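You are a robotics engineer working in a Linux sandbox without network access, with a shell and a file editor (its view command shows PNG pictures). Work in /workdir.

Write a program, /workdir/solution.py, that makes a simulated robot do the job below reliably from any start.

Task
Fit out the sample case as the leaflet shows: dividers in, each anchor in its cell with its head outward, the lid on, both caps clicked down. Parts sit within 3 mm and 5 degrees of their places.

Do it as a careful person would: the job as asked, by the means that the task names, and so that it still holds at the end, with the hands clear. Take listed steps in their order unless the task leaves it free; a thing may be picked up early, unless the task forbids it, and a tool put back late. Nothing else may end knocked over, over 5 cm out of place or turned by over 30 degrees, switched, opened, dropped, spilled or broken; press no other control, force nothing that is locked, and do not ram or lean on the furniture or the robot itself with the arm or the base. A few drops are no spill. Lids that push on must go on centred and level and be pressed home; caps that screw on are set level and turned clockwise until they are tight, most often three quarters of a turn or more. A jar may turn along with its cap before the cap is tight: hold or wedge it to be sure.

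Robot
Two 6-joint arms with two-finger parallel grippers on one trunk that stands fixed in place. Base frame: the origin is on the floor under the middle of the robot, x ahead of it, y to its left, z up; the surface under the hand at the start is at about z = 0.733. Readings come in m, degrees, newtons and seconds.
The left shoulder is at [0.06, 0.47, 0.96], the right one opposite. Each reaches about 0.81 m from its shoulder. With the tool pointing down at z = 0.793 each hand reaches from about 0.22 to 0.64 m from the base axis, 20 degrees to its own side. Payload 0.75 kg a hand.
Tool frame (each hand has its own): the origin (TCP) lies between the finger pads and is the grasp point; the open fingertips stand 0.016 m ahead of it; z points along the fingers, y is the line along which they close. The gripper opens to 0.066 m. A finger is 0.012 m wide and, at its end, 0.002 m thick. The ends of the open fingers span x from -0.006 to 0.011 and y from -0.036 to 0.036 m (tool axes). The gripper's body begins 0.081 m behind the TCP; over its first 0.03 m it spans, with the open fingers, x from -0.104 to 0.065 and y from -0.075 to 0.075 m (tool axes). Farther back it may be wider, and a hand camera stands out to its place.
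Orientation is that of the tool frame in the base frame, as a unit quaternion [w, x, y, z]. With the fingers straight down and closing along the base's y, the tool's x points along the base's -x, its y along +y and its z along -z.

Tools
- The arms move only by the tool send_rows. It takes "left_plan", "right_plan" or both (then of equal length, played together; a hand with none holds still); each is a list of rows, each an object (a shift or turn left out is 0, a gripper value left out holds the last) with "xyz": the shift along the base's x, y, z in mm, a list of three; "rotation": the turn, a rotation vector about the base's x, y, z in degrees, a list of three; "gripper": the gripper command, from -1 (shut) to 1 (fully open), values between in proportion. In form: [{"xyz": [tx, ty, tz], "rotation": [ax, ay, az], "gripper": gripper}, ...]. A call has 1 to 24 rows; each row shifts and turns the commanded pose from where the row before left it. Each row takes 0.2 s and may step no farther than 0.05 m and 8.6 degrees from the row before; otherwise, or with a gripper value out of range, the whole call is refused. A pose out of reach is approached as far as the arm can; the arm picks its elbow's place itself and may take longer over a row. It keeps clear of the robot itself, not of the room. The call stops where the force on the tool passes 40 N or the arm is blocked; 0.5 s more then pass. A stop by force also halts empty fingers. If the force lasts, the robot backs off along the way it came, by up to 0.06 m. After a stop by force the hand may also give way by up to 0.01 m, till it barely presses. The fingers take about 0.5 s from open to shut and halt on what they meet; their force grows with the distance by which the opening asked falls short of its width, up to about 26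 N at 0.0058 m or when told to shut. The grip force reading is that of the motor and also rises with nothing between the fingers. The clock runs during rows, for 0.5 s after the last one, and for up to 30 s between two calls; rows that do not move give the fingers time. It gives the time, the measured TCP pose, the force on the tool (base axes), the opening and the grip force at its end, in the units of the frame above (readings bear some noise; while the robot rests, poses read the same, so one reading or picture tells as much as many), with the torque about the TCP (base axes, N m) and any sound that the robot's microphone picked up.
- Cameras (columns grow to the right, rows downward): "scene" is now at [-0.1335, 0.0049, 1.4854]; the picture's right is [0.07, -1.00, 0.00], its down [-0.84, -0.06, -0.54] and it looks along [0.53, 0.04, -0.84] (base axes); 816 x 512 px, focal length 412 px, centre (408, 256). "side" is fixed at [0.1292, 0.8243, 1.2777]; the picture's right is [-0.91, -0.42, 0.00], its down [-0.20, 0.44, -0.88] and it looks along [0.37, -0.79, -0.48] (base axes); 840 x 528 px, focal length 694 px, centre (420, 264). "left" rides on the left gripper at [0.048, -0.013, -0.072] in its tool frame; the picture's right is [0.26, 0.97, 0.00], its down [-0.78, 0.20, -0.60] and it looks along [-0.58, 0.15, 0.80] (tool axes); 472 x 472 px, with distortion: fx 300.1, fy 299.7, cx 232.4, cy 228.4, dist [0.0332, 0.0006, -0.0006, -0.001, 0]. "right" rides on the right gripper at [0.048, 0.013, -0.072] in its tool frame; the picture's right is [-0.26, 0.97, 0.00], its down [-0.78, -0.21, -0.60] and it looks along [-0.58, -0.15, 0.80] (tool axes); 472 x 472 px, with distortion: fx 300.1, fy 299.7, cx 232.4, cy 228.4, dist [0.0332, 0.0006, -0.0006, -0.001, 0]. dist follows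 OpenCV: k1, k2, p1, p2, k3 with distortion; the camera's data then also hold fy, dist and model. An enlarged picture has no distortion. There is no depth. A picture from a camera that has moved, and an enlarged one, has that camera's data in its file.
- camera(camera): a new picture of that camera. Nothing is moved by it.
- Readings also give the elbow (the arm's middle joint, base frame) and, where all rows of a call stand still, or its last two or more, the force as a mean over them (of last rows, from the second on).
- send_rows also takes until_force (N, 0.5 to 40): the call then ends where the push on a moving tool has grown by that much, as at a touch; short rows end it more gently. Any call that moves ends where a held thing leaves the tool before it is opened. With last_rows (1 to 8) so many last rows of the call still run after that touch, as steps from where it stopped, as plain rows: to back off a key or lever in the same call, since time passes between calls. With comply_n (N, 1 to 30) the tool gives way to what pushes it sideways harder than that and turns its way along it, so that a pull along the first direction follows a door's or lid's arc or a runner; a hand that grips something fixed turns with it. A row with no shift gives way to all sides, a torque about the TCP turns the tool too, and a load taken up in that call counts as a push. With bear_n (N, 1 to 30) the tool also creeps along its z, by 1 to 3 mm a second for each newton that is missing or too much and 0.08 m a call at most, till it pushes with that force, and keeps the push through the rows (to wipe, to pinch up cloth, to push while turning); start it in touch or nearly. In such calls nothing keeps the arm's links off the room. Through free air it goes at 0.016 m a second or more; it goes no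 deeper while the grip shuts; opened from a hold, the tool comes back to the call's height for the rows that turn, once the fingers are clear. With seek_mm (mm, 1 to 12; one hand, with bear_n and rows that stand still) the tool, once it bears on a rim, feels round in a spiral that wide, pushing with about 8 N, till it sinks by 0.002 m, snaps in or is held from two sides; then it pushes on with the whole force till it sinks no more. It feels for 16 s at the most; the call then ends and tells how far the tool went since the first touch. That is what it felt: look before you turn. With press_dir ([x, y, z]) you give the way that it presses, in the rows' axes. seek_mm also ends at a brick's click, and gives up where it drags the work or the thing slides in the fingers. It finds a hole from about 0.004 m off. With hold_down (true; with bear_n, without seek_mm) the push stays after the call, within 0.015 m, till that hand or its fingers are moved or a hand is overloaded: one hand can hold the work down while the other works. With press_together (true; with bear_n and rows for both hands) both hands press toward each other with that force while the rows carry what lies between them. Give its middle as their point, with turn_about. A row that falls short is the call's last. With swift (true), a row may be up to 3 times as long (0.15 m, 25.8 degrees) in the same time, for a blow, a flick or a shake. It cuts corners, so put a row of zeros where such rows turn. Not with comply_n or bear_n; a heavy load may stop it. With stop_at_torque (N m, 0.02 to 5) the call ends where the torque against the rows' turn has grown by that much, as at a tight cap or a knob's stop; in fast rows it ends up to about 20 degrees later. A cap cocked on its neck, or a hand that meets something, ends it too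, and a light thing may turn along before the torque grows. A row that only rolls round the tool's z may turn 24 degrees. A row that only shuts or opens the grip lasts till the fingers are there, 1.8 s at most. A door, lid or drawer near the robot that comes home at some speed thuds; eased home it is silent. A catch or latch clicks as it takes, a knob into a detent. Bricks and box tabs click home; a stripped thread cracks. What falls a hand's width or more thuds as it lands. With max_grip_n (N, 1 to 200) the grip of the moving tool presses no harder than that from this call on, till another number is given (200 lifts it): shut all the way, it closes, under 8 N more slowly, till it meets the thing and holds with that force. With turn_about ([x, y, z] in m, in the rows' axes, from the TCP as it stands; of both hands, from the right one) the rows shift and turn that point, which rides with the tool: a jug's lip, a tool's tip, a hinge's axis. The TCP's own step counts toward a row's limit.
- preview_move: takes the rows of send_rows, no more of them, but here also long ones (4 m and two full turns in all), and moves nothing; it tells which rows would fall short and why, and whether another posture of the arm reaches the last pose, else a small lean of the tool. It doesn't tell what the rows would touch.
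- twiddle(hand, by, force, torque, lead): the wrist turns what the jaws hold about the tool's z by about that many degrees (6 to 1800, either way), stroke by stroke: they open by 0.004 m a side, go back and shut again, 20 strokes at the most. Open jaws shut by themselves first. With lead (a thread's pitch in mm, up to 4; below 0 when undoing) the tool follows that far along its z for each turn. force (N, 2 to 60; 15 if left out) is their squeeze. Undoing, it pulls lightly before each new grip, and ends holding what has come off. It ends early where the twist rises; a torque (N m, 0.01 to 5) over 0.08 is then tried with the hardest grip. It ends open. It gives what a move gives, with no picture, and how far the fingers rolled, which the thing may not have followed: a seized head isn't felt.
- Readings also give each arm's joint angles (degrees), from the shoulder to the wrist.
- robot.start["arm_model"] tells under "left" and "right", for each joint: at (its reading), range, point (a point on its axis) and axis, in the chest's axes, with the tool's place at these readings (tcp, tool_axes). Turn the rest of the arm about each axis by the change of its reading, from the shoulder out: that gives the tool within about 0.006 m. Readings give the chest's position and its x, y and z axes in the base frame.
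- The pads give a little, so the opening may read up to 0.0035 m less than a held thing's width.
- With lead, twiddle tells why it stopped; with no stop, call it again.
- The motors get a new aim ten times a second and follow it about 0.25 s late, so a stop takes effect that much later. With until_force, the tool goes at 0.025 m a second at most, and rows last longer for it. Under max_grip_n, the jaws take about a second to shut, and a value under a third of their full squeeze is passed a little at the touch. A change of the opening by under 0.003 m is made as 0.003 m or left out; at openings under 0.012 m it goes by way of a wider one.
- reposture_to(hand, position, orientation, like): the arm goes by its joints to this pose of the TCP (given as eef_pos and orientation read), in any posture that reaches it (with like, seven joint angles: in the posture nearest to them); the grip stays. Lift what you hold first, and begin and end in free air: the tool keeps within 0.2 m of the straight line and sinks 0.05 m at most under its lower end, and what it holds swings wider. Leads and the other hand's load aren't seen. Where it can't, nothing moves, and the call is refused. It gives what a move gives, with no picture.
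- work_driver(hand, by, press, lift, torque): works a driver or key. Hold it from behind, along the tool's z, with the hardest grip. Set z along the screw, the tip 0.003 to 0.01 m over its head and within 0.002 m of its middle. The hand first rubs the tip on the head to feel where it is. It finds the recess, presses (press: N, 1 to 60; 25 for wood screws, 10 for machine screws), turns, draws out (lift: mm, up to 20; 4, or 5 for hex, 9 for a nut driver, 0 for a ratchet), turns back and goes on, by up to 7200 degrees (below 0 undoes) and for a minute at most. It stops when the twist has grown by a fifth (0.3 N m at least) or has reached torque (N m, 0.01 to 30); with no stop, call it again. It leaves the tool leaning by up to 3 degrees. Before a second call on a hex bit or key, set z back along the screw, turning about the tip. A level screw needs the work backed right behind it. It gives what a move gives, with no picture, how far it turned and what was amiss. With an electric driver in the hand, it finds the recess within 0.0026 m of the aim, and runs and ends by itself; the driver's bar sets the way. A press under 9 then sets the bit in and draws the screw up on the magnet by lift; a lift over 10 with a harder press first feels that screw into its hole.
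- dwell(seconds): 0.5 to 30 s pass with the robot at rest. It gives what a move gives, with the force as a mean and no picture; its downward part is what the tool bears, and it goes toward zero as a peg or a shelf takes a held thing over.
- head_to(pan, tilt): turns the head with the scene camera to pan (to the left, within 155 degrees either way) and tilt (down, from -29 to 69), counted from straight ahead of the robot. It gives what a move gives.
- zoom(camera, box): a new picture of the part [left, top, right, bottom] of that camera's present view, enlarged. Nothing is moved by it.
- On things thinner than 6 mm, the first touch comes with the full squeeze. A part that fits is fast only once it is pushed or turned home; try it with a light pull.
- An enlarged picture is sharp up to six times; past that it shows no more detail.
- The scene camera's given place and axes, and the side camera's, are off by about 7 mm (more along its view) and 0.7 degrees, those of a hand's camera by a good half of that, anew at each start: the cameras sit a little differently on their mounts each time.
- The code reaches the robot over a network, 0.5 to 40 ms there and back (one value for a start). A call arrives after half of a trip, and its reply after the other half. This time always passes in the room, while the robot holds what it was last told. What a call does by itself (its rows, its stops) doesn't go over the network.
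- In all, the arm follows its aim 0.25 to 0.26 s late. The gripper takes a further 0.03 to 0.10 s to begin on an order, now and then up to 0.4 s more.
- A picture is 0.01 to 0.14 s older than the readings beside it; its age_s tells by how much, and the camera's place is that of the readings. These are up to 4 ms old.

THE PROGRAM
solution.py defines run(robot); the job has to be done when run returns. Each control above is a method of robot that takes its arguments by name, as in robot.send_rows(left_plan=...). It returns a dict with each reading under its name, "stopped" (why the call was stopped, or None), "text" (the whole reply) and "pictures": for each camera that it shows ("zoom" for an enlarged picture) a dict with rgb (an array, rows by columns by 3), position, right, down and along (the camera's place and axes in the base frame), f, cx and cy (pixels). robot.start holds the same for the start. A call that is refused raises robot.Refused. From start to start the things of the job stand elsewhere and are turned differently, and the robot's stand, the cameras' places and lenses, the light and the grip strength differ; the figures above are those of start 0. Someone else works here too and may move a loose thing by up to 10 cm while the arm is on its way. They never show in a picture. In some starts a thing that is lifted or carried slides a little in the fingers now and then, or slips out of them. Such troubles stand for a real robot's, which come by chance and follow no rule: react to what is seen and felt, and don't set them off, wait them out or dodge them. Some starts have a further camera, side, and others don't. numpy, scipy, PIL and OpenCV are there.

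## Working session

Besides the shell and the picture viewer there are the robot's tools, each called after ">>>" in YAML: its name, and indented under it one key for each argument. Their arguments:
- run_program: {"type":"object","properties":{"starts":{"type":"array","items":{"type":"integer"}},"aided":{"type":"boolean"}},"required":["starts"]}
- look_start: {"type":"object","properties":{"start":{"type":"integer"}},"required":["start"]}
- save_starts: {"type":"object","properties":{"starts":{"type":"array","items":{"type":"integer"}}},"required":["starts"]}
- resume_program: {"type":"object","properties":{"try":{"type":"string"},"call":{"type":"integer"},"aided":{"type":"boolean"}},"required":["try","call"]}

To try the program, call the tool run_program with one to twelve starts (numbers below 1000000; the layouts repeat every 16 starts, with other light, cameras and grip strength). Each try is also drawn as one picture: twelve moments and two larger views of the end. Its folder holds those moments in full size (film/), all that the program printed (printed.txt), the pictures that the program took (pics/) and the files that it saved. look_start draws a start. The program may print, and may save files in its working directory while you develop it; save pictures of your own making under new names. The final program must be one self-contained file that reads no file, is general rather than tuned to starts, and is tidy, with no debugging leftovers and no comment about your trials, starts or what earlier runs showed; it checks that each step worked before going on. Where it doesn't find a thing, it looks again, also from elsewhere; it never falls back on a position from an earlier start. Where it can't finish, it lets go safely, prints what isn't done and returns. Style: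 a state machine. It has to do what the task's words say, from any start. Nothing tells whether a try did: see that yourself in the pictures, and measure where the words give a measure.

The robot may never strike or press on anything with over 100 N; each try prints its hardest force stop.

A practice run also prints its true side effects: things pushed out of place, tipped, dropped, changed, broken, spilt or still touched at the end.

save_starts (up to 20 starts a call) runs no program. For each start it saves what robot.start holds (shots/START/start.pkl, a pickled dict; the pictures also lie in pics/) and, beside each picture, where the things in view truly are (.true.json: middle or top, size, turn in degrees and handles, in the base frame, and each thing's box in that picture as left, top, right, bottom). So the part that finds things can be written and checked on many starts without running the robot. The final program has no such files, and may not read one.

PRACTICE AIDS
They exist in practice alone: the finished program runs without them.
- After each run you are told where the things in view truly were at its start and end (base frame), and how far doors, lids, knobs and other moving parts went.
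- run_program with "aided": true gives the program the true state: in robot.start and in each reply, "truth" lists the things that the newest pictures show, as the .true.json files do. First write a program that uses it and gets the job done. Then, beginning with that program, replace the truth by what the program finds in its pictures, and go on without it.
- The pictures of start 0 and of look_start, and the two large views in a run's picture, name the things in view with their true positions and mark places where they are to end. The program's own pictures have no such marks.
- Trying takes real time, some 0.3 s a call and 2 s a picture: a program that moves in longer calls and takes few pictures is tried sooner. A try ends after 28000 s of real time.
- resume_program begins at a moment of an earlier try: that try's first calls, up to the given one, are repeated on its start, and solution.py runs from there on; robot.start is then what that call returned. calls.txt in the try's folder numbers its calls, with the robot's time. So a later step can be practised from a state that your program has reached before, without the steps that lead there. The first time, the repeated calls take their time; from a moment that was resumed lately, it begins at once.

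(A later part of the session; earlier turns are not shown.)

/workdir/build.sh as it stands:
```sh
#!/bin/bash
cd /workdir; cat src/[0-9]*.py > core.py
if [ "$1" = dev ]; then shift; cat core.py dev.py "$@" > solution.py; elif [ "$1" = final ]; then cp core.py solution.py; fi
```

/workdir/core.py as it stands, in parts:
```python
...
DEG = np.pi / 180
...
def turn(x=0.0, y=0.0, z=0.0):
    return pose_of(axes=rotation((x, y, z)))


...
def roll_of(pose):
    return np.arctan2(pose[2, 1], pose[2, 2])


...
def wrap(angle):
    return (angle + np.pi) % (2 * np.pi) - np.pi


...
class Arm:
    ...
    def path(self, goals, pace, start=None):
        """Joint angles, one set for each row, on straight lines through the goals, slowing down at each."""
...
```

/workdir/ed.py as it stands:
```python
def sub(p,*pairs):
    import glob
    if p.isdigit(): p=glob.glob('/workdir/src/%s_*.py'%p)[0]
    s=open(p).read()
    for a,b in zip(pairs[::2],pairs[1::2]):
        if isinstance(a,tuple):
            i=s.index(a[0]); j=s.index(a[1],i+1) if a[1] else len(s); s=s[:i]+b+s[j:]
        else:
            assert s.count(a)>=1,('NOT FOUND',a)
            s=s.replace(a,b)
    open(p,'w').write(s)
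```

```bash
cd /workdir && cat > tmp/e1.py <<'EOF'
import sys; sys.path.insert(0,'.')
from ed import sub
sub('70', '''        """Where its roll is of less concern, it is rolled so that the hand has no tilt."""
        return target @ turn(x=np.arctan2(-grasp[1, 2], -grasp[2, 2]) if final or self.round else 0) @ grasp
''', '''        """The anchor is rolled on from its target as far as it takes to spare the hand a needless or a great tilt."""
        tilt = wrap(roll_of(target) - np.arctan2(-grasp[1, 2], -grasp[2, 2]))
        limit = 0 if final or self.round else 30 * DEG
        return target @ turn(x=np.clip(tilt, -limit, limit) - tilt) @ grasp
''')
EOF
./py tmp/e1.py && ./build.sh && time ./py tmp/t19.py "range(16)" | cut -c1-620
```

```text
0 case [491 -75] -92 -> [353  20] -82 str 571 + + + + + right [84 92] -38/0 11; 5s
    gold dome:26/-14(11,8) aside[second ca [631  25] -50/0 1.0>[480 220]] 8s
1 case [556  63] -90 -> [353  30] -90 str 572 + + + left [ 12 -92] 12/0 11; 3s
    cross div:0/0(0,8) aside[gold hook [481 272] -6/-24 0.3>[500 250]] aside[silver ho [573 316] 6/24 0.0>[520 320]] silver ho:20/-24(0,0) 7s
2 case [ 574 -131] 11 -> [377  30] 91 str 586 + + + + right [-114   43] 0/0 11; 4s
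    aside[gold coun [712 140] 5/-44 0.9>[410 270]] gold coun:-34/0(0,3) aside[silver ho [606 124] 10/-24 0.3>[410 270]] silver st:17/-27(7,0) 8s
3 case [526 -31] -90 -> [353  40] -90 str 571 + + + left [-47 -92] -12/0 11; 4s
    aside[gold hook [439 231] -4/24 0.2>[300 340]] aside[silver ho [526 232] -4/24 0.1>[490 240]] 7s
4 case [560 -30] 99 -> [385  30] 89 str 593 + + + + left [77 92] -12/0 11; 5s
    aside[gold dome [755 363] 10/39 0.6>[550 490]] gold coun:-34/0(5,4) aside[silver ho [602 201] -4/24 0.0>[520 300]] silver st:17/-27(6,0) lid:35/0(5,0) 9s
5 case [500   8] -89 -> [353  30] -89 str 571 + + + + left [-17 -92] -12/0 11; 5s
    cross div:0/0(0,8) aside[gold hook [482 226] 16/24 0.2>[360 360]] aside[silver ho [534 232] 0/24 0.0>[490 240]] silver ho:20/-24(0,0) 9s
6 case [486  87] -74 -> [353  30] -84 str 571 + + left [-21  92] -25/0 11; 4s
    aside[gold eye  [244 415] 4/-14 0.0>[320 560]] aside[gold hook [405 308] 4/-24 0.0>[390 270]] aside[silver ho [463 339] 6/24 0.0>[440 350]] silver ho:-4/24(11,7) 9s
7 case [550   0] 84 -> [353  20] 94 str 574 + + + + right [-21  92] -25/0 11; 4s
    aside[gold hook [454 219] 6/24 0.2>[430 230]] aside[silver ho [564 214] -4/24 0.0>[490 240]] 8s
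8 case [511  41] -102 -> [353  20] -82 str 571 + + right [ 58 -92] 12/0 11; 3s
    aside[gold hook [404 297] 4/-24 0.0>[440 270]] aside[silver ho [500 308] 0/24 0.1>[480 290]] 7s
9 case [465  15] -87 -> [353  30] -87 str 568 + + + right [-10 -92] 25/0 11; 4s
    aside[gold hook [418 238] 4/-24 0.0>[390 270]] aside[silver ho [474 224] 0/24 0.0>[470 250]] first cap:-24/0(8,0) 7s
10 case [486   1] -97 -> [353  30] -87 str 569 + + right [ 17 -92] -12/0 11; 10s
    aside[gold hook [480 234] 11/24 0.2>[360 400]] gold hook:-20/24(7,7) aside[silver ho [560 198] 0/-24 0.0>[490 240]] aside[first cap [629 -29] -45/0 1.0>[405  -7]] 17s
11 case [544 -30] -90 -> [377  40] -90 str 586 + + + + right [-40 -92] 25/0 11; 3s
    cross div:0/0(0,8) gold dome:3/-27(8,0) aside[silver ho [596 175] 4/-24 0.0>[540 390]] silver st:-3/-27(8,4) 6s
12 case [455 -34] -92 -> [353  20] -82 str 572 + + + + + right [81 92] -25/0 11; 6s
    aside[silver ho [509 194] 0/24 0.0>[450 230]] silver ho:-20/24(0,1) 9s
13 case [597  30] -79 -> [377  40] -89 str 586 + + + left [-30 -92] 25/0 11; 4s
    cross div:0/0(0,8) aside[gold hook [521 273] 22/24 0.3>[380 460]] aside[silver ho [571 256] 0/-24 0.0>[510 280]] silver ho:20/-24(0,0) 7s
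14 case [444  20] -93 -> [353  20] -83 str 572 + + right [ 28 -92] 12/0 11; 3s
    aside[gold hook [435 238] 4/-24 0.3>[460 230]] aside[silver ho [506 302] 0/24 0.0>[480 300]] aside[first cap [615 -18] -44/0 0.9>[ 450 -180]] first cap:-24/0(0,10) 8s
15 case [488  74] 4 -> [361  50] 34 str 588 right [-114  -74] 12/0 11; 1s
    cross div:0/0(0,9) aside[gold hook [452 252] 6/24 0.0>[300 430]] gold hook:-24/-24(5,0) gold coun:2/0(0,9) aside[silver ho [499 266] 0/24 0.2>[470 270]] silver co:2/0(0,10) 5s
real	1m12.819s
user	2m15.931s
sys	0m0.945s
```

```bash
cd /workdir && cat tmp/common.py dev.py ev.sh seated.py && ./build.sh dev tmp/common.py && tail -5 solution.py
```

```text
def _look(s,f,arm,part=None):
    say('look',arm.side[0],part.name if part else '',*['%.2f'%v for v in [f.share(p,c) for p in (None,part) for c in (arm.camera,s.camera,s.arms[arm is s.arms[0]].camera)]],'dh',(difference(arm.hand.pose,s._h)/U).round(1),*(('grip',(difference(arm.grip.pose,PINCH)/U).round(1)) if arm.held else ())); overlay(f,'')
hook(Bench,'look',after=_look,before=lambda s,arm,part=None:setattr(s,'_h',arm.hand.pose))
hook(Arm,'go',after=lambda s,r,*g,**k:say('  go',g[-1][:3,3].round(0),'miss',(difference(s.hand.pose,g[-1])/U).round(1)))
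hook(Arm,'set_gap',after=lambda s,r,g:say('  gap',round(g,1),'->',round(s.gap,1),s.drive.reading('finger_force')))
hook(Arm,'press',after=lambda s,r,g:say('  pressed',g,r,s.hand.pose[:3,3],[(np.array(l[2][s.side+'_eef_pos'])*1000).round(1).tolist() for l in RB.log[-3:]],RB.log[-3][2][s.side+'_force']))
hook(Worker,'sink',after=lambda s,r,p,*h:say('  sink',h,s.miss(p).round(1).ravel()))
def true_of(part):
    if not RB.truth: return
    C=tpose(RB.truth['wooden sample case']); C[2,3]=RB.truth['wooden sample case']['foot_top_z'][0]*1000
    T=RB.whites if 'long' in part.name else [RB.truth.get({'cross divider':'red cross divider'}.get(part.name,part.name))]
    if T[0] is None: return
    me=apply(inverse(B.case.world()),part.middle()); L=min((inverse(C)@tpose(t) for t in T),key=lambda L:norm(L[:3,3]-me))
    return min(((L[:3,3]-apply(s,(part.shape.low+part.shape.high)/2)).round(1) for s in part.seats),key=norm)
def seen_of(p): return min((p.miss(s) for s in p.seats),key=norm).round(1).ravel() if p.parent is B.case and p.found else None
hook(Worker,'seat',after=lambda s,r,p:say('SEATED',p.part.name,seen_of(p.part),'true',true_of(p.part),'roll %.0f'%(roll_of(p.part.world())/DEG)),before=lambda s,p:say('SEAT',p.part.name,p.arm.side,(np.arcsin((p.part.world()@p.grasp.pose)[2,:2])/DEG).round(),'roll %.0f'%(roll_of(p.part.world())/DEG)))
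hook(Worker,'set_aside',before=lambda s,p:say('ASIDE',p.part.name,p.arm.side,p.part.middle().round(),(np.arcsin((p.part.world()@p.grasp.pose)[2,:2])/DEG).round(),p.target[:3,3].round(),'roll %.0f'%(roll_of(p.part.world())/DEG)),after=lambda s,r,p:say('LAID',p.part.name,(difference(inverse(p.target)@p.part.world(),np.eye(4))/U).round(1)))
hook(Worker,'slide_case',before=lambda s,p:say('SLIDE',p.arm.side,p.grasp.pose[:3,3].round(),len(p.target),[(*t[:2,3].round().tolist(),round(yaw_of(t)/DEG)) for t in (p.target[0],p.target[-1])]))
hook(Worker,'roll_to_centre',before=lambda s,p:setattr(s,'_o',(p.part.off_centre().round(1),true_of(p.part))),after=lambda s,r,p:say('ROLLED',p.part.name,p.arm.side,p.grasp.gap,*s._o,'->',Anchor.off_centre(p.part).round(1),true_of(p.part)))
hook(Worker,'click_down',after=lambda s,r,p:say('CLICKED',p.part.name,p.arm.side,r,seen_of(p.part)))
hook(Bench,'survey',before=lambda s:snap(s,'survey'),after=lambda s,r:say('SURVEY missing',[p.name for p in s.parts if not p.known()],'case',s.case.pose[:2,3].round(),round(yaw_of(s.case.pose)/DEG),s.label_seen,RB.truth.get('wooden sample case',{}).get('yaw')))
def _insp(s,r,**k):
    A=[a for a in s.anchors if a.seated()]
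    if A: say('INSPECT x',np.array([a.off_centre()[0] for a in A]).round(1),'y',np.array([a.off_centre()[1] for a in A]).round(1),'not seated',[p.name for p in s.kit if not p.seated()][:4],*[seen_of(p) for p in s.kit[-3:] if p.parent is s.case])
    if A and RB.truth: say('   TRUE x',np.array([true_of(a)[0] for a in A]),'y',np.array([true_of(a)[1] for a in A]))
hook(Bench,'inspect',before=lambda s,**k:snap(s,'inspect'),after=_insp)
hook(Bench,'search',before=lambda s,a:snap(s,'search',a.side),after=lambda s,r,a:say('SEARCH',a.side,'missing',[p.name for p in s.parts if not p.known()]))
def _init(s,r,rb):
    global B,P,W,J
    J,B,P,W=s,s.bench,s.planner,s.worker
hook(Job,'__init__',after=_init)
hook(Job,'run',after=lambda s,r:say('RESULT undone',[p.name for p in s.undone()]))

# ------------------------------------------------------------------------------- development only
import pickle as _pk, time as _time, traceback as _tb, sys as _sys
np.set_printoptions(precision=2, suppress=True, linewidth=220)
U = spread(1, 1, 1, 1, 1, 1)
class Log:
    def __init__(s, robot):
        s.r = robot; s.log = [('start', {}, s.strip(robot.start))]; s.start = robot.start; s.Refused = robot.Refused; s.last = robot.start; s.tag = ''; s.truth = {}; s.note(robot.start)
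    def note(s, r):
        T = r.get('truth') or []
        for t in T:
            if 'white' not in t['name']: s.truth[t['name']] = t
        s.whites = [t for t in T if 'white' in t['name']] or getattr(s, 'whites', [])
    def strip(s, r):
        o = {k: v for k, v in r.items() if k != 'pictures'}
        o['pictures'] = {c: {**{k: v for k, v in p.items() if k != 'rgb'}, 'shape': p['rgb'].shape} for c, p in r.get('pictures', {}).items()}
        return o
    def __getattr__(s, n):
        def f(**k):
            t = _time.time()
            r = getattr(s.r, n)(**k)
            o = s.strip(r); o['wall'] = _time.time() - t; o['tag'] = s.tag
            s.log.append((n, k, o))
            if 'left_eef_pos' in r: s.last = r
            if r.get('pictures'): s.note(r)
            for l in r['text'].split('\n'):
                if 'sound' in l.lower() or 'heard' in l.lower(): say('   SOUND', l)
            if r.get('stopped'): say('   STOPPED', r['stopped'])
            return r
        return f
    def save(s): _pk.dump(s.log, open('log.pkl', 'wb'))
def say(*a): print('%4d %4.0f' % (len(RB.log) - 1, RB.last['time']), *a)
def overlay(fit, name):
    ims = []
    for view in dict.fromkeys(o.view for o in fit.outlines):
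        im = np.uint8(np.clip(view.rgb[..., ::-1] * 1.25, 0, 255)).copy()
        for o in fit.outlines:
            if o.view is view:
                for p, m in zip(view.project(apply(o.body.world(), o.points)), o.misfit):
                    cv2.circle(im, (int(p[0] * 8), int(p[1] * 8)), 6, (0, 255, 0) if abs(m) < 1.5 else (255, 0, 255), -1, cv2.LINE_AA, 3)
        ims.append(cv2.copyMakeBorder(im, 0, 512 - len(im), 0, 0, cv2.BORDER_CONSTANT))
    if ims: cv2.imwrite('o%04d%s.jpg' % (len(RB.log) - 1, name), np.hstack(ims), [cv2.IMWRITE_JPEG_QUALITY, 80])
def tpose(t): return shift(*np.array(t['centre']) * 1000) @ turn(z=t['yaw'] * DEG)
def hook(cls, name, after=None, before=None):
    real = getattr(cls, name)
    def f(self, *a, **k):
        if before: before(self, *a, **k)
        r = real(self, *a, **k)
        if after: after(self, r, *a, **k)
        return r
    setattr(cls, name, f)
def compare(bench):
    if not RB.truth: return
    P = [(a, RB.truth[a.name]) for a in bench.anchors if a.found and a.name in RB.truth]
    A = np.array([a.world()[:2, 3] for a, t in P]) @ [1, 1j]; B = np.array([t['centre'][:2] for a, t in P]) @ [1000, 1000j]
    r = np.sum((A - A.mean()) * np.conj(B - B.mean())); r /= abs(r)
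    say('vs truth: mm', np.abs(A - A.mean() - (B - B.mean()) * r).round(1), 'deg', np.array([wrap(yaw_of(a.world()) - np.angle(r) - t['yaw'] * DEG) / DEG for a, t in P]).round(0))
_real_run = globals().get('run')
def run(robot):
    global RB
    RB = Log(robot); t = _time.time(); c = _time.process_time()
    try: (globals().get('main') or _real_run)(RB)
    except Exception: print('CRASH'); _tb.print_exc(file=_sys.stdout)
    say('END wall %.0f cpu %.0f' % (_time.time() - t, _time.process_time() - c))
    RB.save(); print('\n' * 3 + ' ' * 2500)
def frames_of(b):
    F = {p.name: p for p in b.parts}; F['scene'] = b.camera; F['platform'] = b.platform
    for a in b.arms: F.update({a.side + k: getattr(a, k) for k in ('hand', 'forearm', 'camera', 'grip')}); F.update({a.side + 'f%d' % i: f for i, f in enumerate(a.fingers)})
    return F
def snap(b, *what):
    F = frames_of(b); N = {id(f): n for n, f in F.items()}
    RB.log[-1][2].setdefault('snap', []).append(dict(what=what, frames={n: (f.pose, N.get(id(f.parent)), getattr(f, 'found', None), getattr(f, 'table_tint', None)) for n, f in F.items()},
        arms={a.side: (a.calibration.errors, a.calibration.covariance, a.correction, N.get(id(a.held))) for a in b.arms}, table=b.table))
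hook(Bench, 'look', before=lambda s, arm, part=None, *a, **k: snap(s, 'look', arm.side, part and part.name, a, k))
#!/bin/bash
# ev.sh RUN [pattern]: event lines of all starts
for d in /workdir/runs/$1*; do echo "== $(basename $d)"; grep -E "${2:-Setback|Giving|Not done|CRASH|Error|RESULT|STOPPED|END}" $d/printed.txt | cut -c1-${3:-190}; done
import sys,glob,re,numpy as np
rows=[]
for d in sorted(glob.glob(f'runs/{sys.argv[1]}*')):
    L=open(d+'/printed.txt').read().split('\n'); s=None
    for l in L:
        m=re.search(r'SEAT (\w+ \w+) anchor (\w+) \[(.*)\]',l)
        if m: s=(m[2][0],*map(float,m[3].split()))
        m=re.search(r'(\d+) +\d+ SEATED (\w+ \w+) anchor \[(.*?)\] true (\[(.*)\])?',l)
        if m:
            v=np.array(m[3].split(),float).reshape(2,3).mean(0); t=np.array(m[5].split(),float) if m[5] else v
            rows.append((d[5:],m[1],m[2],s,v[:2].round(1),t[:2]))
T=np.array([r[5] for r in rows]); V=np.array([r[4] for r in rows])
print(len(rows),'true std',T.std(0).round(2),'seen std',V.std(0).round(2),'diff',(T-V).std(0).round(2),'y>2:',(abs(V[:,1])>2).mean().round(2))
for r in rows:
    if abs(r[5][0])>1.7 or abs(r[4][0])>1.5 or len(sys.argv)>2 and re.search(sys.argv[2],r[2]): print(*r)
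def _init(s,r,rb):
    global B,P,W,J
    J,B,P,W=s,s.bench,s.planner,s.worker
hook(Job,'__init__',after=_init)
hook(Job,'run',after=lambda s,r:say('RESULT undone',[p.name for p in s.undone()]))
```

>>> run_program:
  starts: [112,113,114,115,116,117,118,119,120,121,122,123]
  aided: true

```text
start 112: the program ran to its end; ended at 2278 s after 1594 calls; force stops 0; side effects: none; picture: runs/025_start112/film.png
truly, at the start (base frame, m): wooden sample case middle [0.49, -0.068, 0.759], turned -92.0 degrees; red cross divider middle [0.301, -0.331, 0.758], turned -108.0 degrees; white long divider middle [0.326, -0.339, 0.758], turned -108.0 degrees; white long divider middle [0.35, -0.347, 0.758], turned -108.0 degrees; white long divider middle [0.375, -0.355, 0.758], turned -108.0 degrees; white long divider middle [0.4, -0.363, 0.758], turned -108.0 degrees; gold countersunk anchor middle [0.51, 0.314, 0.744], turned 81.0 degrees; gold stud anchor middle [0.335, 0.171, 0.744], turned 117.0 degrees; gold dome anchor middle [0.705, 0.206, 0.744], turned -52.0 degrees; gold hook anchor middle [0.431, 0.142, 0.745], turned 107.0 degrees; gold eye anchor middle [0.298, 0.288, 0.745], turned 82.0 degrees; silver countersunk anchor middle [0.401, 0.326, 0.744], turned -91.0 degrees; silver stud anchor middle [0.6, 0.149, 0.744], turned 95.0 degrees; silver dome anchor middle [0.299, 0.05, 0.744], turned -111.0 degrees; silver hook anchor middle [0.503, 0.166, 0.745], turned -87.0 degrees; silver eye anchor middle [0.45, 0.301, 0.745], turned 87.0 degrees
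truly, at the end (base frame, m): wooden sample case middle [0.359, 0.036, 0.759], turned -92.0 degrees; red cross divider middle [0.359, 0.036, 0.755], turned -2.0 degrees; white long divider middle [0.304, 0.037, 0.755], turned -92.0 degrees; white long divider middle [0.34, 0.036, 0.755], turned -92.0 degrees; white long divider middle [0.376, 0.035, 0.755], turned -92.0 degrees; white long divider middle [0.413, 0.034, 0.755], turned -92.0 degrees; gold countersunk anchor middle [0.289, 0.094, 0.75], turned 92.0 degrees; gold stud anchor middle [0.325, 0.092, 0.751], turned 105.0 degrees; gold dome anchor middle [0.359, 0.092, 0.751], turned 8.0 degrees; gold hook anchor middle [0.393, 0.09, 0.751], turned 0.0 degrees; gold eye anchor middle [0.433, 0.088, 0.752], turned 116.0 degrees; silver countersunk anchor middle [0.286, -0.016, 0.75], turned -91.0 degrees; silver stud anchor middle [0.321, -0.018, 0.751], turned -8.0 degrees; silver dome anchor middle [0.358, -0.019, 0.751], turned -96.0 degrees; silver hook anchor middle [0.396, -0.021, 0.751], turned 180.0 degrees; silver eye anchor middle [0.428, -0.022, 0.752], turned -55.0 degrees

start 113: the program ran to its end; ended at 2458 s after 1599 calls; force stops 0; side effects: none; picture: runs/025_start113/film.png
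truly, at the start (base frame, m): wooden sample case middle [0.553, 0.057, 0.749], turned -91.0 degrees; red cross divider middle [0.339, -0.237, 0.747], turned -105.0 degrees; white long divider middle [0.365, -0.244, 0.747], turned -105.0 degrees; white long divider middle [0.39, -0.251, 0.747], turned -105.0 degrees; white long divider middle [0.415, -0.258, 0.747], turned -105.0 degrees; white long divider middle [0.44, -0.264, 0.747], turned -105.0 degrees; gold countersunk anchor middle [0.544, 0.451, 0.733], turned 94.0 degrees; gold stud anchor middle [0.404, 0.188, 0.734], turned 90.0 degrees; gold dome anchor middle [0.692, 0.425, 0.734], turned -109.0 degrees; gold hook anchor middle [0.481, 0.267, 0.735], turned 96.0 degrees; gold eye anchor middle [0.342, 0.422, 0.735], turned 122.0 degrees; silver countersunk anchor middle [0.422, 0.405, 0.733], turned -94.0 degrees; silver stud anchor middle [0.638, 0.288, 0.734], turned 106.0 degrees; silver dome anchor middle [0.341, 0.236, 0.734], turned -73.0 degrees; silver hook anchor middle [0.572, 0.309, 0.735], turned -93.0 degrees; silver eye anchor middle [0.486, 0.453, 0.735], turned 106.0 degrees
truly, at the end (base frame, m): wooden sample case middle [0.354, 0.018, 0.749], turned -91.0 degrees; red cross divider middle [0.354, 0.018, 0.744], turned 179.0 degrees; white long divider middle [0.3, 0.019, 0.744], turned -91.0 degrees; white long divider middle [0.336, 0.019, 0.744], turned -91.0 degrees; white long divider middle [0.372, 0.017, 0.744], turned -91.0 degrees; white long divider middle [0.408, 0.017, 0.744], turned -91.0 degrees; gold countersunk anchor middle [0.283, 0.075, 0.739], turned 89.0 degrees; gold stud anchor middle [0.317, 0.074, 0.74], turned 21.0 degrees; gold dome anchor middle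 [0.355, 0.073, 0.74], turned 6.0 degrees; gold hook anchor middle [0.387, 0.074, 0.741], turned 0.0 degrees; gold eye anchor middle [0.426, 0.073, 0.741], turned 61.0 degrees; silver countersunk anchor middle [0.281, -0.037, 0.739], turned -91.0 degrees; silver stud anchor middle [0.315, -0.037, 0.74], turned -6.0 degrees; silver dome anchor middle [0.354, -0.037, 0.74], turned -147.0 degrees; silver hook anchor middle [0.392, -0.038, 0.741], turned -180.0 degrees; silver eye anchor middle [0.425, -0.039, 0.741], turned -91.0 degrees

start 114: the program ran to its end; ended at 2362 s after 1690 calls; force stops 0; side effects: none; picture: runs/025_start114/film.png
truly, at the start (base frame, m): wooden sample case middle [0.572, -0.121, 0.759], turned 11.0 degrees; red cross divider middle [0.324, -0.388, 0.757], turned -104.0 degrees; white long divider middle [0.349, -0.394, 0.757], turned -104.0 degrees; white long divider middle [0.374, -0.4, 0.757], turned -104.0 degrees; white long divider middle [0.4, -0.407, 0.757], turned -104.0 degrees; white long divider middle [0.425, -0.413, 0.757], turned -104.0 degrees; gold countersunk anchor middle [0.71, 0.149, 0.743], turned 82.0 degrees; gold stud anchor middle [0.467, 0.099, 0.744], turned 77.0 degrees; gold dome anchor middle [0.622, 0.296, 0.744], turned -80.0 degrees; gold hook anchor middle [0.537, 0.13, 0.745], turned 73.0 degrees; gold eye anchor middle [0.38, 0.29, 0.745], turned 79.0 degrees; silver countersunk anchor middle [0.476, 0.295, 0.743], turned -95.0 degrees; silver stud anchor middle [0.651, 0.12, 0.744], turned 91.0 degrees; silver dome anchor middle [0.394, 0.144, 0.744], turned -107.0 degrees; silver hook anchor middle [0.602, 0.132, 0.745], turned -97.0 degrees; silver eye anchor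 middle [0.53, 0.279, 0.745], turned 68.0 degrees
truly, at the end (base frame, m): wooden sample case middle [0.372, 0.036, 0.759], turned 83.0 degrees; red cross divider middle [0.372, 0.036, 0.754], turned 173.0 degrees; white long divider middle [0.318, 0.043, 0.754], turned -97.0 degrees; white long divider middle [0.354, 0.038, 0.754], turned -97.0 degrees; white long divider middle [0.39, 0.034, 0.754], turned -97.0 degrees; white long divider middle [0.426, 0.03, 0.754], turned -97.0 degrees; gold countersunk anchor middle [0.435, -0.027, 0.75], turned -8.0 degrees; gold stud anchor middle [0.399, -0.023, 0.75], turned -31.0 degrees; gold dome anchor middle [0.365, -0.018, 0.75], turned -130.0 degrees; gold hook anchor middle [0.333, -0.014, 0.751], turned 173.0 degrees; gold eye anchor middle [0.294, -0.01, 0.751], turned -88.0 degrees; silver countersunk anchor middle [0.449, 0.083, 0.75], turned 47.0 degrees; silver stud anchor middle [0.414, 0.087, 0.75], turned 166.0 degrees; silver dome anchor middle [0.378, 0.091, 0.75], turned 44.0 degrees; silver hook anchor middle [0.34, 0.096, 0.751], turned -6.0 degrees; silver eye anchor middle [0.307, 0.101, 0.751], turned 59.0 degrees

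start 115: the program ran to its end; ended at 1997 s after 1420 calls; force stops 0; side effects: none; picture: runs/025_start115/film.png
truly, at the start (base frame, m): wooden sample case middle [0.529, -0.036, 0.758], turned -91.0 degrees; red cross divider middle [0.327, -0.387, 0.756], turned -67.0 degrees; white long divider middle [0.351, -0.377, 0.756], turned -67.0 degrees; white long divider middle [0.375, -0.367, 0.756], turned -67.0 degrees; white long divider middle [0.399, -0.356, 0.756], turned -67.0 degrees; white long divider middle [0.423, -0.346, 0.756], turned -67.0 degrees; gold countersunk anchor middle [0.502, 0.343, 0.742], turned 91.0 degrees; gold stud anchor middle [0.378, 0.142, 0.743], turned 68.0 degrees; gold dome anchor middle [0.646, 0.213, 0.743], turned -100.0 degrees; gold hook anchor middle [0.442, 0.226, 0.744], turned 95.0 degrees; gold eye anchor middle [0.323, 0.351, 0.744], turned 92.0 degrees; silver countersunk anchor middle [0.374, 0.327, 0.742], turned -79.0 degrees; silver stud anchor middle [0.59, 0.206, 0.743], turned 94.0 degrees; silver dome anchor middle [0.298, 0.165, 0.743], turned -90.0 degrees; silver hook anchor middle [0.529, 0.227, 0.744], turned -76.0 degrees; silver eye anchor middle [0.433, 0.346, 0.744], turned 102.0 degrees
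truly, at the end (base frame, m): wooden sample case middle [0.348, 0.029, 0.758], turned -91.0 degrees; red cross divider middle [0.348, 0.029, 0.753], turned -1.0 degrees; white long divider middle [0.294, 0.03, 0.753], turned -91.0 degrees; white long divider middle [0.331, 0.03, 0.753], turned -91.0 degrees; white long divider middle [0.367, 0.029, 0.753], turned -91.0 degrees; white long divider middle [0.402, 0.028, 0.753], turned -91.0 degrees; gold countersunk anchor middle [0.278, 0.086, 0.749], turned 147.0 degrees; gold stud anchor middle [0.312, 0.085, 0.749], turned 12.0 degrees; gold dome anchor middle [0.35, 0.085, 0.749], turned 6.0 degrees; gold hook anchor middle [0.382, 0.084, 0.75], turned 0.0 degrees; gold eye anchor middle [0.422, 0.083, 0.75], turned 131.0 degrees; silver countersunk anchor middle [0.276, -0.025, 0.749], turned -90.0 degrees; silver stud anchor middle [0.311, -0.025, 0.749], turned -15.0 degrees; silver dome anchor middle [0.348, -0.026, 0.749], turned -130.0 degrees; silver hook anchor middle [0.387, -0.026, 0.749], turned -180.0 degrees; silver eye anchor middle [0.419, -0.028, 0.75], turned -91.0 degrees

start 116: the program ran to its end; ended at 3710 s after 2514 calls; force stops 0; side effects: sc lid is still touched; picture: runs/025_start116/film.png
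truly, at the start (base frame, m): wooden sample case middle [0.548, -0.027, 0.753], turned 100.0 degrees; red cross divider middle [0.389, -0.324, 0.751], turned -96.0 degrees; white long divider middle [0.415, -0.327, 0.751], turned -96.0 degrees; white long divider middle [0.441, -0.33, 0.751], turned -96.0 degrees; white long divider middle [0.467, -0.332, 0.751], turned -96.0 degrees; white long divider middle [0.493, -0.335, 0.751], turned -96.0 degrees; gold countersunk anchor middle [0.573, 0.355, 0.737], turned 80.0 degrees; gold stud anchor middle [0.47, 0.222, 0.738], turned 98.0 degrees; gold dome anchor middle [0.739, 0.365, 0.738], turned -124.0 degrees; gold hook anchor middle [0.523, 0.196, 0.739], turned 90.0 degrees; gold eye anchor middle [0.352, 0.313, 0.739], turned 88.0 degrees; silver countersunk anchor middle [0.448, 0.385, 0.737], turned -98.0 degrees; silver stud anchor middle [0.666, 0.197, 0.738], turned 95.0 degrees; silver dome anchor middle [0.377, 0.14, 0.738], turned -85.0 degrees; silver hook anchor middle [0.588, 0.203, 0.739], turned -103.0 degrees; silver eye anchor middle [0.5, 0.374, 0.739], turned 90.0 degrees
truly, at the end (base frame, m): wooden sample case middle [0.366, 0.031, 0.753], turned 90.0 degrees; red cross divider middle [0.366, 0.031, 0.748], turned 180.0 degrees; white long divider middle [0.313, 0.031, 0.748], turned -90.0 degrees; white long divider middle [0.349, 0.031, 0.748], turned -90.0 degrees; white long divider middle [0.384, 0.031, 0.748], turned -90.0 degrees; white long divider middle [0.421, 0.03, 0.748], turned -90.0 degrees; gold countersunk anchor middle [0.436, -0.025, 0.744], turned -16.0 degrees; gold stud anchor middle [0.401, -0.023, 0.744], turned -51.0 degrees; gold dome anchor middle [0.365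, -0.023, 0.744], turned -172.0 degrees; gold hook anchor middle [0.333, -0.024, 0.745], turned -179.0 degrees; gold eye anchor middle [0.294, -0.024, 0.745], turned -85.0 degrees; silver countersunk anchor middle [0.438, 0.086, 0.744], turned 90.0 degrees; silver stud anchor middle [0.403, 0.087, 0.744], turned 173.0 degrees; silver dome anchor middle [0.366, 0.087, 0.744], turned 87.0 degrees; silver hook anchor middle [0.328, 0.087, 0.744], turned 1.0 degrees; silver eye anchor middle [0.294, 0.087, 0.745], turned 90.0 degrees

start 117: the program ran to its end; ended at 1951 s after 1394 calls; force stops 0; side effects: none; picture: runs/025_start117/film.png
truly, at the start (base frame, m): wooden sample case middle [0.495, 0.01, 0.75], turned -89.0 degrees; red cross divider middle [0.309, -0.305, 0.749], turned -87.0 degrees; white long divider middle [0.335, -0.304, 0.749], turned -87.0 degrees; white long divider middle [0.361, -0.303, 0.749], turned -87.0 degrees; white long divider middle [0.387, -0.301, 0.749], turned -87.0 degrees; white long divider middle [0.413, -0.3, 0.749], turned -87.0 degrees; gold countersunk anchor middle [0.537, 0.35, 0.735], turned 99.0 degrees; gold stud anchor middle [0.402, 0.216, 0.735], turned 81.0 degrees; gold dome anchor middle [0.587, 0.365, 0.735], turned -90.0 degrees; gold hook anchor middle [0.475, 0.229, 0.736], turned 89.0 degrees; gold eye anchor middle [0.33, 0.405, 0.736], turned 89.0 degrees; silver countersunk anchor middle [0.419, 0.413, 0.735], turned -92.0 degrees; silver stud anchor middle [0.581, 0.219, 0.735], turned 98.0 degrees; silver dome anchor middle [0.347, 0.147, 0.735], turned -87.0 degrees; silver hook anchor middle [0.527, 0.234, 0.736], turned -90.0 degrees; silver eye anchor middle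 [0.47, 0.364, 0.736], turned 87.0 degrees
truly, at the end (base frame, m): wooden sample case middle [0.353, 0.045, 0.75], turned -88.0 degrees; red cross divider middle [0.353, 0.045, 0.746], turned 2.0 degrees; white long divider middle [0.299, 0.043, 0.746], turned -88.0 degrees; white long divider middle [0.334, 0.044, 0.746], turned -88.0 degrees; white long divider middle [0.371, 0.045, 0.746], turned -88.0 degrees; white long divider middle [0.406, 0.046, 0.746], turned -88.0 degrees; gold countersunk anchor middle [0.279, 0.097, 0.741], turned 55.0 degrees; gold stud anchor middle [0.315, 0.099, 0.742], turned 68.0 degrees; gold dome anchor middle [0.351, 0.1, 0.742], turned 62.0 degrees; gold hook anchor middle [0.385, 0.101, 0.742], turned 3.0 degrees; gold eye anchor middle [0.422, 0.102, 0.743], turned 49.0 degrees; silver countersunk anchor middle [0.283, -0.013, 0.741], turned -91.0 degrees; silver stud anchor middle [0.319, -0.011, 0.742], turned -12.0 degrees; silver dome anchor middle [0.354, -0.01, 0.742], turned -94.0 degrees; silver hook anchor middle [0.393, -0.01, 0.742], turned -177.0 degrees; silver eye anchor middle [0.427, -0.009, 0.743], turned -90.0 degrees

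start 118: the program ran to its end; ended at 2433 s after 1673 calls; force stops 0; side effects: none; picture: runs/025_start118/film.png
truly, at the start (base frame, m): wooden sample case middle [0.502, -0.013, 0.755], turned -74.0 degrees; red cross divider middle [0.308, -0.343, 0.753], turned -86.0 degrees; white long divider middle [0.334, -0.341, 0.753], turned -86.0 degrees; white long divider middle [0.36, -0.339, 0.753], turned -86.0 degrees; white long divider middle [0.386, -0.337, 0.753], turned -86.0 degrees; white long divider middle [0.411, -0.336, 0.753], turned -86.0 degrees; gold countersunk anchor middle [0.463, 0.366, 0.739], turned 100.0 degrees; gold stud anchor middle [0.351, 0.204, 0.74], turned 68.0 degrees; gold dome anchor middle [0.59, 0.309, 0.74], turned -84.0 degrees; gold hook anchor middle [0.421, 0.209, 0.741], turned 97.0 degrees; gold eye anchor middle [0.26, 0.315, 0.741], turned 99.0 degrees; silver countersunk anchor middle [0.329, 0.358, 0.739], turned -82.0 degrees; silver stud anchor middle [0.549, 0.211, 0.74], turned 95.0 degrees; silver dome anchor middle [0.277, 0.191, 0.74], turned -87.0 degrees; silver hook anchor middle [0.478, 0.239, 0.741], turned -75.0 degrees; silver eye anchor middle [0.387, 0.33, 0.741], turned 88.0 degrees
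truly, at the end (base frame, m): wooden sample case middle [0.36, 0.024, 0.755], turned -85.0 degrees; red cross divider middle [0.36, 0.024, 0.75], turned 5.0 degrees; white long divider middle [0.306, 0.02, 0.75], turned -85.0 degrees; white long divider middle [0.342, 0.022, 0.75], turned -85.0 degrees; white long divider middle [0.378, 0.026, 0.75], turned -85.0 degrees; white long divider middle [0.414, 0.03, 0.75], turned -85.0 degrees; gold countersunk anchor middle [0.284, 0.073, 0.746], turned 125.0 degrees; gold stud anchor middle [0.321, 0.075, 0.746], turned 93.0 degrees; gold dome anchor middle [0.354, 0.079, 0.747], turned 80.0 degrees; gold hook anchor middle [0.388, 0.082, 0.747], turned 6.0 degrees; gold eye anchor middle [0.427, 0.087, 0.747], turned 123.0 degrees; silver countersunk anchor middle [0.294, -0.037, 0.746], turned -89.0 degrees; silver stud anchor middle [0.329, -0.034, 0.746], turned -72.0 degrees; silver dome anchor middle [0.367, -0.03, 0.746], turned -47.0 degrees; silver hook anchor middle [0.404, -0.028, 0.747], turned -173.0 degrees; silver eye anchor middle [0.437, -0.024, 0.747], turned -87.0 degrees

start 119: the program ran to its end; ended at 2248 s after 1556 calls; force stops 0; side effects: none; picture: runs/025_start119/film.png
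truly, at the start (base frame, m): wooden sample case middle [0.551, -0.008, 0.75], turned 84.0 degrees; red cross divider middle [0.251, -0.327, 0.749], turned -100.0 degrees; white long divider middle [0.276, -0.332, 0.749], turned -100.0 degrees; white long divider middle [0.302, -0.337, 0.749], turned -100.0 degrees; white long divider middle [0.327, -0.341, 0.749], turned -100.0 degrees; white long divider middle [0.353, -0.346, 0.749], turned -100.0 degrees; gold countersunk anchor middle [0.556, 0.351, 0.735], turned 73.0 degrees; gold stud anchor middle [0.403, 0.199, 0.735], turned 84.0 degrees; gold dome anchor middle [0.672, 0.346, 0.735], turned -112.0 degrees; gold hook anchor middle [0.458, 0.212, 0.736], turned 86.0 degrees; gold eye anchor middle [0.33, 0.272, 0.736], turned 107.0 degrees; silver countersunk anchor middle [0.434, 0.336, 0.735], turned -113.0 degrees; silver stud anchor middle [0.644, 0.21, 0.735], turned 63.0 degrees; silver dome anchor middle [0.326, 0.153, 0.735], turned -73.0 degrees; silver hook anchor middle [0.568, 0.205, 0.736], turned -86.0 degrees; silver eye anchor middle [0.497, 0.359, 0.736], turned 80.0 degrees
truly, at the end (base frame, m): wooden sample case middle [0.356, 0.038, 0.75], turned 95.0 degrees; red cross divider middle [0.356, 0.037, 0.746], turned 5.0 degrees; white long divider middle [0.302, 0.033, 0.746], turned 95.0 degrees; white long divider middle [0.337, 0.036, 0.746], turned -85.0 degrees; white long divider middle [0.374, 0.039, 0.746], turned -85.0 degrees; white long divider middle [0.41, 0.042, 0.746], turned -85.0 degrees; gold countersunk anchor middle [0.432, -0.012, 0.741], turned -137.0 degrees; gold stud anchor middle [0.396, -0.015, 0.742], turned -93.0 degrees; gold dome anchor middle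 [0.361, -0.018, 0.742], turned -168.0 degrees; gold hook anchor middle [0.327, -0.02, 0.742], turned -174.0 degrees; gold eye anchor middle [0.289, -0.024, 0.742], turned -85.0 degrees; silver countersunk anchor middle [0.423, 0.099, 0.741], turned 95.0 degrees; silver stud anchor middle [0.388, 0.096, 0.742], turned 178.0 degrees; silver dome anchor middle [0.351, 0.093, 0.742], turned 107.0 degrees; silver hook anchor middle [0.312, 0.089, 0.742], turned 6.0 degrees; silver eye anchor middle [0.28, 0.087, 0.743], turned 124.0 degrees

start 120: the program ran to its end; ended at 2069 s after 1439 calls; force stops 1, the hardest at 40 N; side effects: none; picture: runs/025_start120/film.png
truly, at the start (base frame, m): wooden sample case middle [0.515, 0.044, 0.762], turned -102.0 degrees; red cross divider middle [0.281, -0.273, 0.761], turned -92.0 degrees; white long divider middle [0.307, -0.274, 0.761], turned -92.0 degrees; white long divider middle [0.333, -0.275, 0.761], turned -92.0 degrees; white long divider middle [0.359, -0.276, 0.761], turned -92.0 degrees; white long divider middle [0.385, -0.277, 0.761], turned -92.0 degrees; gold countersunk anchor middle [0.483, 0.467, 0.747], turned 77.0 degrees; gold stud anchor middle [0.356, 0.262, 0.747], turned 82.0 degrees; gold dome anchor middle [0.567, 0.452, 0.747], turned -105.0 degrees; gold hook anchor middle [0.406, 0.3, 0.748], turned 89.0 degrees; gold eye anchor middle [0.317, 0.439, 0.748], turned 93.0 degrees; silver countersunk anchor middle [0.374, 0.473, 0.747], turned -86.0 degrees; silver stud anchor middle [0.594, 0.284, 0.747], turned 80.0 degrees; silver dome anchor middle [0.306, 0.299, 0.747], turned -90.0 degrees; silver hook anchor middle [0.501, 0.309, 0.748], turned -74.0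 degrees; silver eye anchor middle [0.421, 0.431, 0.748], turned 91.0 degrees
truly, at the end (base frame, m): wooden sample case middle [0.343, 0.036, 0.762], turned -92.0 degrees; red cross divider middle [0.343, 0.036, 0.758], turned 178.0 degrees; white long divider middle [0.288, 0.037, 0.758], turned -92.0 degrees; white long divider middle [0.325, 0.037, 0.758], turned -92.0 degrees; white long divider middle [0.36, 0.035, 0.758], turned -92.0 degrees; white long divider middle [0.397, 0.034, 0.758], turned -92.0 degrees; gold countersunk anchor middle [0.273, 0.093, 0.753], turned 75.0 degrees; gold stud anchor middle [0.307, 0.093, 0.754], turned 21.0 degrees; gold dome anchor middle [0.344, 0.09, 0.754], turned 135.0 degrees; gold hook anchor middle [0.377, 0.09, 0.754], turned 0.0 degrees; gold eye anchor middle [0.415, 0.09, 0.755], turned 80.0 degrees; silver countersunk anchor middle [0.269, -0.018, 0.753], turned -92.0 degrees; silver stud anchor middle [0.305, -0.018, 0.753], turned -92.0 degrees; silver dome anchor middle [0.341, -0.019, 0.754], turned -94.0 degrees; silver hook anchor middle [0.38, -0.02, 0.754], turned 180.0 degrees; silver eye anchor middle [0.412, -0.022, 0.755], turned -66.0 degrees

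start 121: the program ran to its end; ended at 2213 s after 1541 calls; force stops 0; side effects: none; picture: runs/025_start121/film.png
truly, at the start (base frame, m): wooden sample case middle [0.509, 0.074, 0.765], turned -87.0 degrees; red cross divider middle [0.34, -0.258, 0.763], turned -91.0 degrees; white long divider middle [0.366, -0.259, 0.763], turned -91.0 degrees; white long divider middle [0.392, -0.259, 0.763], turned -91.0 degrees; white long divider middle [0.418, -0.26, 0.763], turned -91.0 degrees; white long divider middle [0.444, -0.26, 0.763], turned -91.0 degrees; gold countersunk anchor middle [0.633, 0.403, 0.749], turned 99.0 degrees; gold stud anchor middle [0.387, 0.279, 0.75], turned 96.0 degrees; gold dome anchor middle [0.7, 0.419, 0.75], turned -95.0 degrees; gold hook anchor middle [0.461, 0.297, 0.751], turned 97.0 degrees; gold eye anchor middle [0.384, 0.42, 0.751], turned 91.0 degrees; silver countersunk anchor middle [0.274, 0.359, 0.749], turned -90.0 degrees; silver stud anchor middle [0.645, 0.275, 0.75], turned 114.0 degrees; silver dome anchor middle [0.336, 0.257, 0.75], turned -81.0 degrees; silver hook anchor middle [0.517, 0.282, 0.751], turned -85.0 degrees; silver eye anchor middle [0.563, 0.349, 0.751], turned 97.0 degrees
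truly, at the end (base frame, m): wooden sample case middle [0.341, 0.028, 0.765], turned -87.0 degrees; red cross divider middle [0.341, 0.028, 0.76], turned -177.0 degrees; white long divider middle [0.287, 0.025, 0.76], turned -87.0 degrees; white long divider middle [0.323, 0.027, 0.76], turned -87.0 degrees; white long divider middle [0.359, 0.029, 0.76], turned -87.0 degrees; white long divider middle [0.395, 0.03, 0.76], turned -87.0 degrees; gold countersunk anchor middle [0.265, 0.078, 0.755], turned 94.0 degrees; gold stud anchor middle [0.303, 0.082, 0.756], turned 96.0 degrees; gold dome anchor middle [0.336, 0.083, 0.756], turned 7.0 degrees; gold hook anchor middle [0.371, 0.084, 0.757], turned 4.0 degrees; gold eye anchor middle [0.41, 0.088, 0.757], turned 135.0 degrees; silver countersunk anchor middle [0.273, -0.031, 0.756], turned -85.0 degrees; silver stud anchor middle [0.309, -0.029, 0.756], turned -4.0 degrees; silver dome anchor middle [0.345, -0.027, 0.756], turned -111.0 degrees; silver hook anchor middle [0.382, -0.025, 0.757], turned -176.0 degrees; silver eye anchor middle [0.415, -0.024, 0.757], turned -54.0 degrees

start 122: the program ran to its end; ended at 1490 s after 1050 calls; force stops 0; side effects: sc silver dome on the floor; picture: runs/025_start122/film.png
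truly, at the start (base frame, m): wooden sample case middle [0.477, 0.011, 0.751], turned -97.0 degrees; red cross divider middle [0.252, -0.318, 0.749], turned -84.0 degrees; white long divider middle [0.278, -0.315, 0.749], turned -84.0 degrees; white long divider middle [0.304, -0.312, 0.749], turned -84.0 degrees; white long divider middle [0.329, -0.309, 0.749], turned -84.0 degrees; white long divider middle [0.355, -0.307, 0.749], turned -84.0 degrees; gold countersunk anchor middle [0.552, 0.37, 0.735], turned 97.0 degrees; gold stud anchor middle [0.297, 0.148, 0.736], turned 72.0 degrees; gold dome anchor middle [0.696, 0.27, 0.736], turned -76.0 degrees; gold hook anchor middle [0.47, 0.243, 0.737], turned 97.0 degrees; gold eye anchor middle [0.345, 0.419, 0.737], turned 80.0 degrees; silver countersunk anchor middle [0.444, 0.4, 0.735], turned -86.0 degrees; silver stud anchor middle [0.614, 0.208, 0.736], turned 62.0 degrees; silver dome anchor middle [0.332, 0.269, 0.736], turned -99.0 degrees; silver hook anchor middle [0.55, 0.207, 0.737], turned -98.0 degrees; silver eye anchor middle [0.494, 0.37, 0.737], turned 83.0 degrees
truly, at the end (base frame, m): wooden sample case middle [0.357, 0.025, 0.751], turned -88.0 degrees; red cross divider middle [0.357, 0.025, 0.746], turned 2.0 degrees; white long divider middle [0.303, 0.024, 0.746], turned -88.0 degrees; white long divider middle [0.339, 0.025, 0.746], turned -88.0 degrees; white long divider middle [0.376, 0.026, 0.746], turned -88.0 degrees; white long divider middle [0.411, 0.027, 0.746], turned -88.0 degrees; gold countersunk anchor middle [0.284, 0.079, 0.742], turned 136.0 degrees; gold stud anchor middle [0.318, 0.08, 0.742], turned -176.0 degrees; gold dome anchor middle [0.357, 0.081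, 0.742], turned 9.0 degrees; gold hook anchor middle [0.389, 0.082, 0.743], turned 3.0 degrees; gold eye anchor middle [0.427, 0.083, 0.743], turned 86.0 degrees; silver countersunk anchor middle [0.444, 0.423, 0.735], turned -90.0 degrees; silver stud anchor middle [0.614, 0.208, 0.736], turned 62.0 degrees; silver dome anchor middle [-0.209, 0.263, 0.006], turned -45.0 degrees; silver hook anchor middle [0.398, -0.029, 0.743], turned -177.0 degrees; silver eye anchor middle [0.428, -0.029, 0.743], turned -21.0 degrees

start 123: the program ran to its end; ended at 2204 s after 1480 calls; force stops 0; side effects: none; picture: runs/025_start123/film.png
truly, at the start (base frame, m): wooden sample case middle [0.547, -0.031, 0.764], turned -91.0 degrees; red cross divider middle [0.345, -0.312, 0.763], turned -93.0 degrees; white long divider middle [0.371, -0.313, 0.763], turned -93.0 degrees; white long divider middle [0.397, -0.314, 0.763], turned -93.0 degrees; white long divider middle [0.423, -0.315, 0.763], turned -93.0 degrees; white long divider middle [0.449, -0.317, 0.763], turned -93.0 degrees; gold countersunk anchor middle [0.617, 0.301, 0.749], turned 89.0 degrees; gold stud anchor middle [0.479, 0.179, 0.749], turned 88.0 degrees; gold dome anchor middle [0.716, 0.284, 0.749], turned -96.0 degrees; gold hook anchor middle [0.548, 0.181, 0.75], turned 79.0 degrees; gold eye anchor middle [0.395, 0.332, 0.75], turned 88.0 degrees; silver countersunk anchor middle [0.477, 0.316, 0.749], turned -97.0 degrees; silver stud anchor middle [0.66, 0.188, 0.749], turned 97.0 degrees; silver dome anchor middle [0.403, 0.133, 0.749], turned -104.0 degrees; silver hook anchor middle [0.599, 0.173, 0.75], turned -93.0 degrees; silver eye anchor middle [0.553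, 0.312, 0.75], turned 103.0 degrees
truly, at the end (base frame, m): wooden sample case middle [0.373, 0.044, 0.764], turned -89.0 degrees; red cross divider middle [0.373, 0.044, 0.76], turned -179.0 degrees; white long divider middle [0.318, 0.043, 0.76], turned -89.0 degrees; white long divider middle [0.354, 0.043, 0.76], turned -89.0 degrees; white long divider middle [0.391, 0.044, 0.76], turned -89.0 degrees; white long divider middle [0.427, 0.045, 0.76], turned -89.0 degrees; gold countersunk anchor middle [0.302, 0.1, 0.755], turned 165.0 degrees; gold stud anchor middle [0.332, 0.099, 0.755], turned 10.0 degrees; gold dome anchor middle [0.374, 0.1, 0.756], turned 6.0 degrees; gold hook anchor middle [0.408, 0.099, 0.756], turned 1.0 degrees; gold eye anchor middle [0.447, 0.1, 0.757], turned 160.0 degrees; silver countersunk anchor middle [0.304, -0.012, 0.755], turned -129.0 degrees; silver stud anchor middle [0.339, -0.012, 0.756], turned -5.0 degrees; silver dome anchor middle [0.377, -0.011, 0.756], turned -154.0 degrees; silver hook anchor middle [0.414, -0.011, 0.756], turned -179.0 degrees; silver eye anchor middle [0.448, -0.012, 0.757], turned -136.0 degrees
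```

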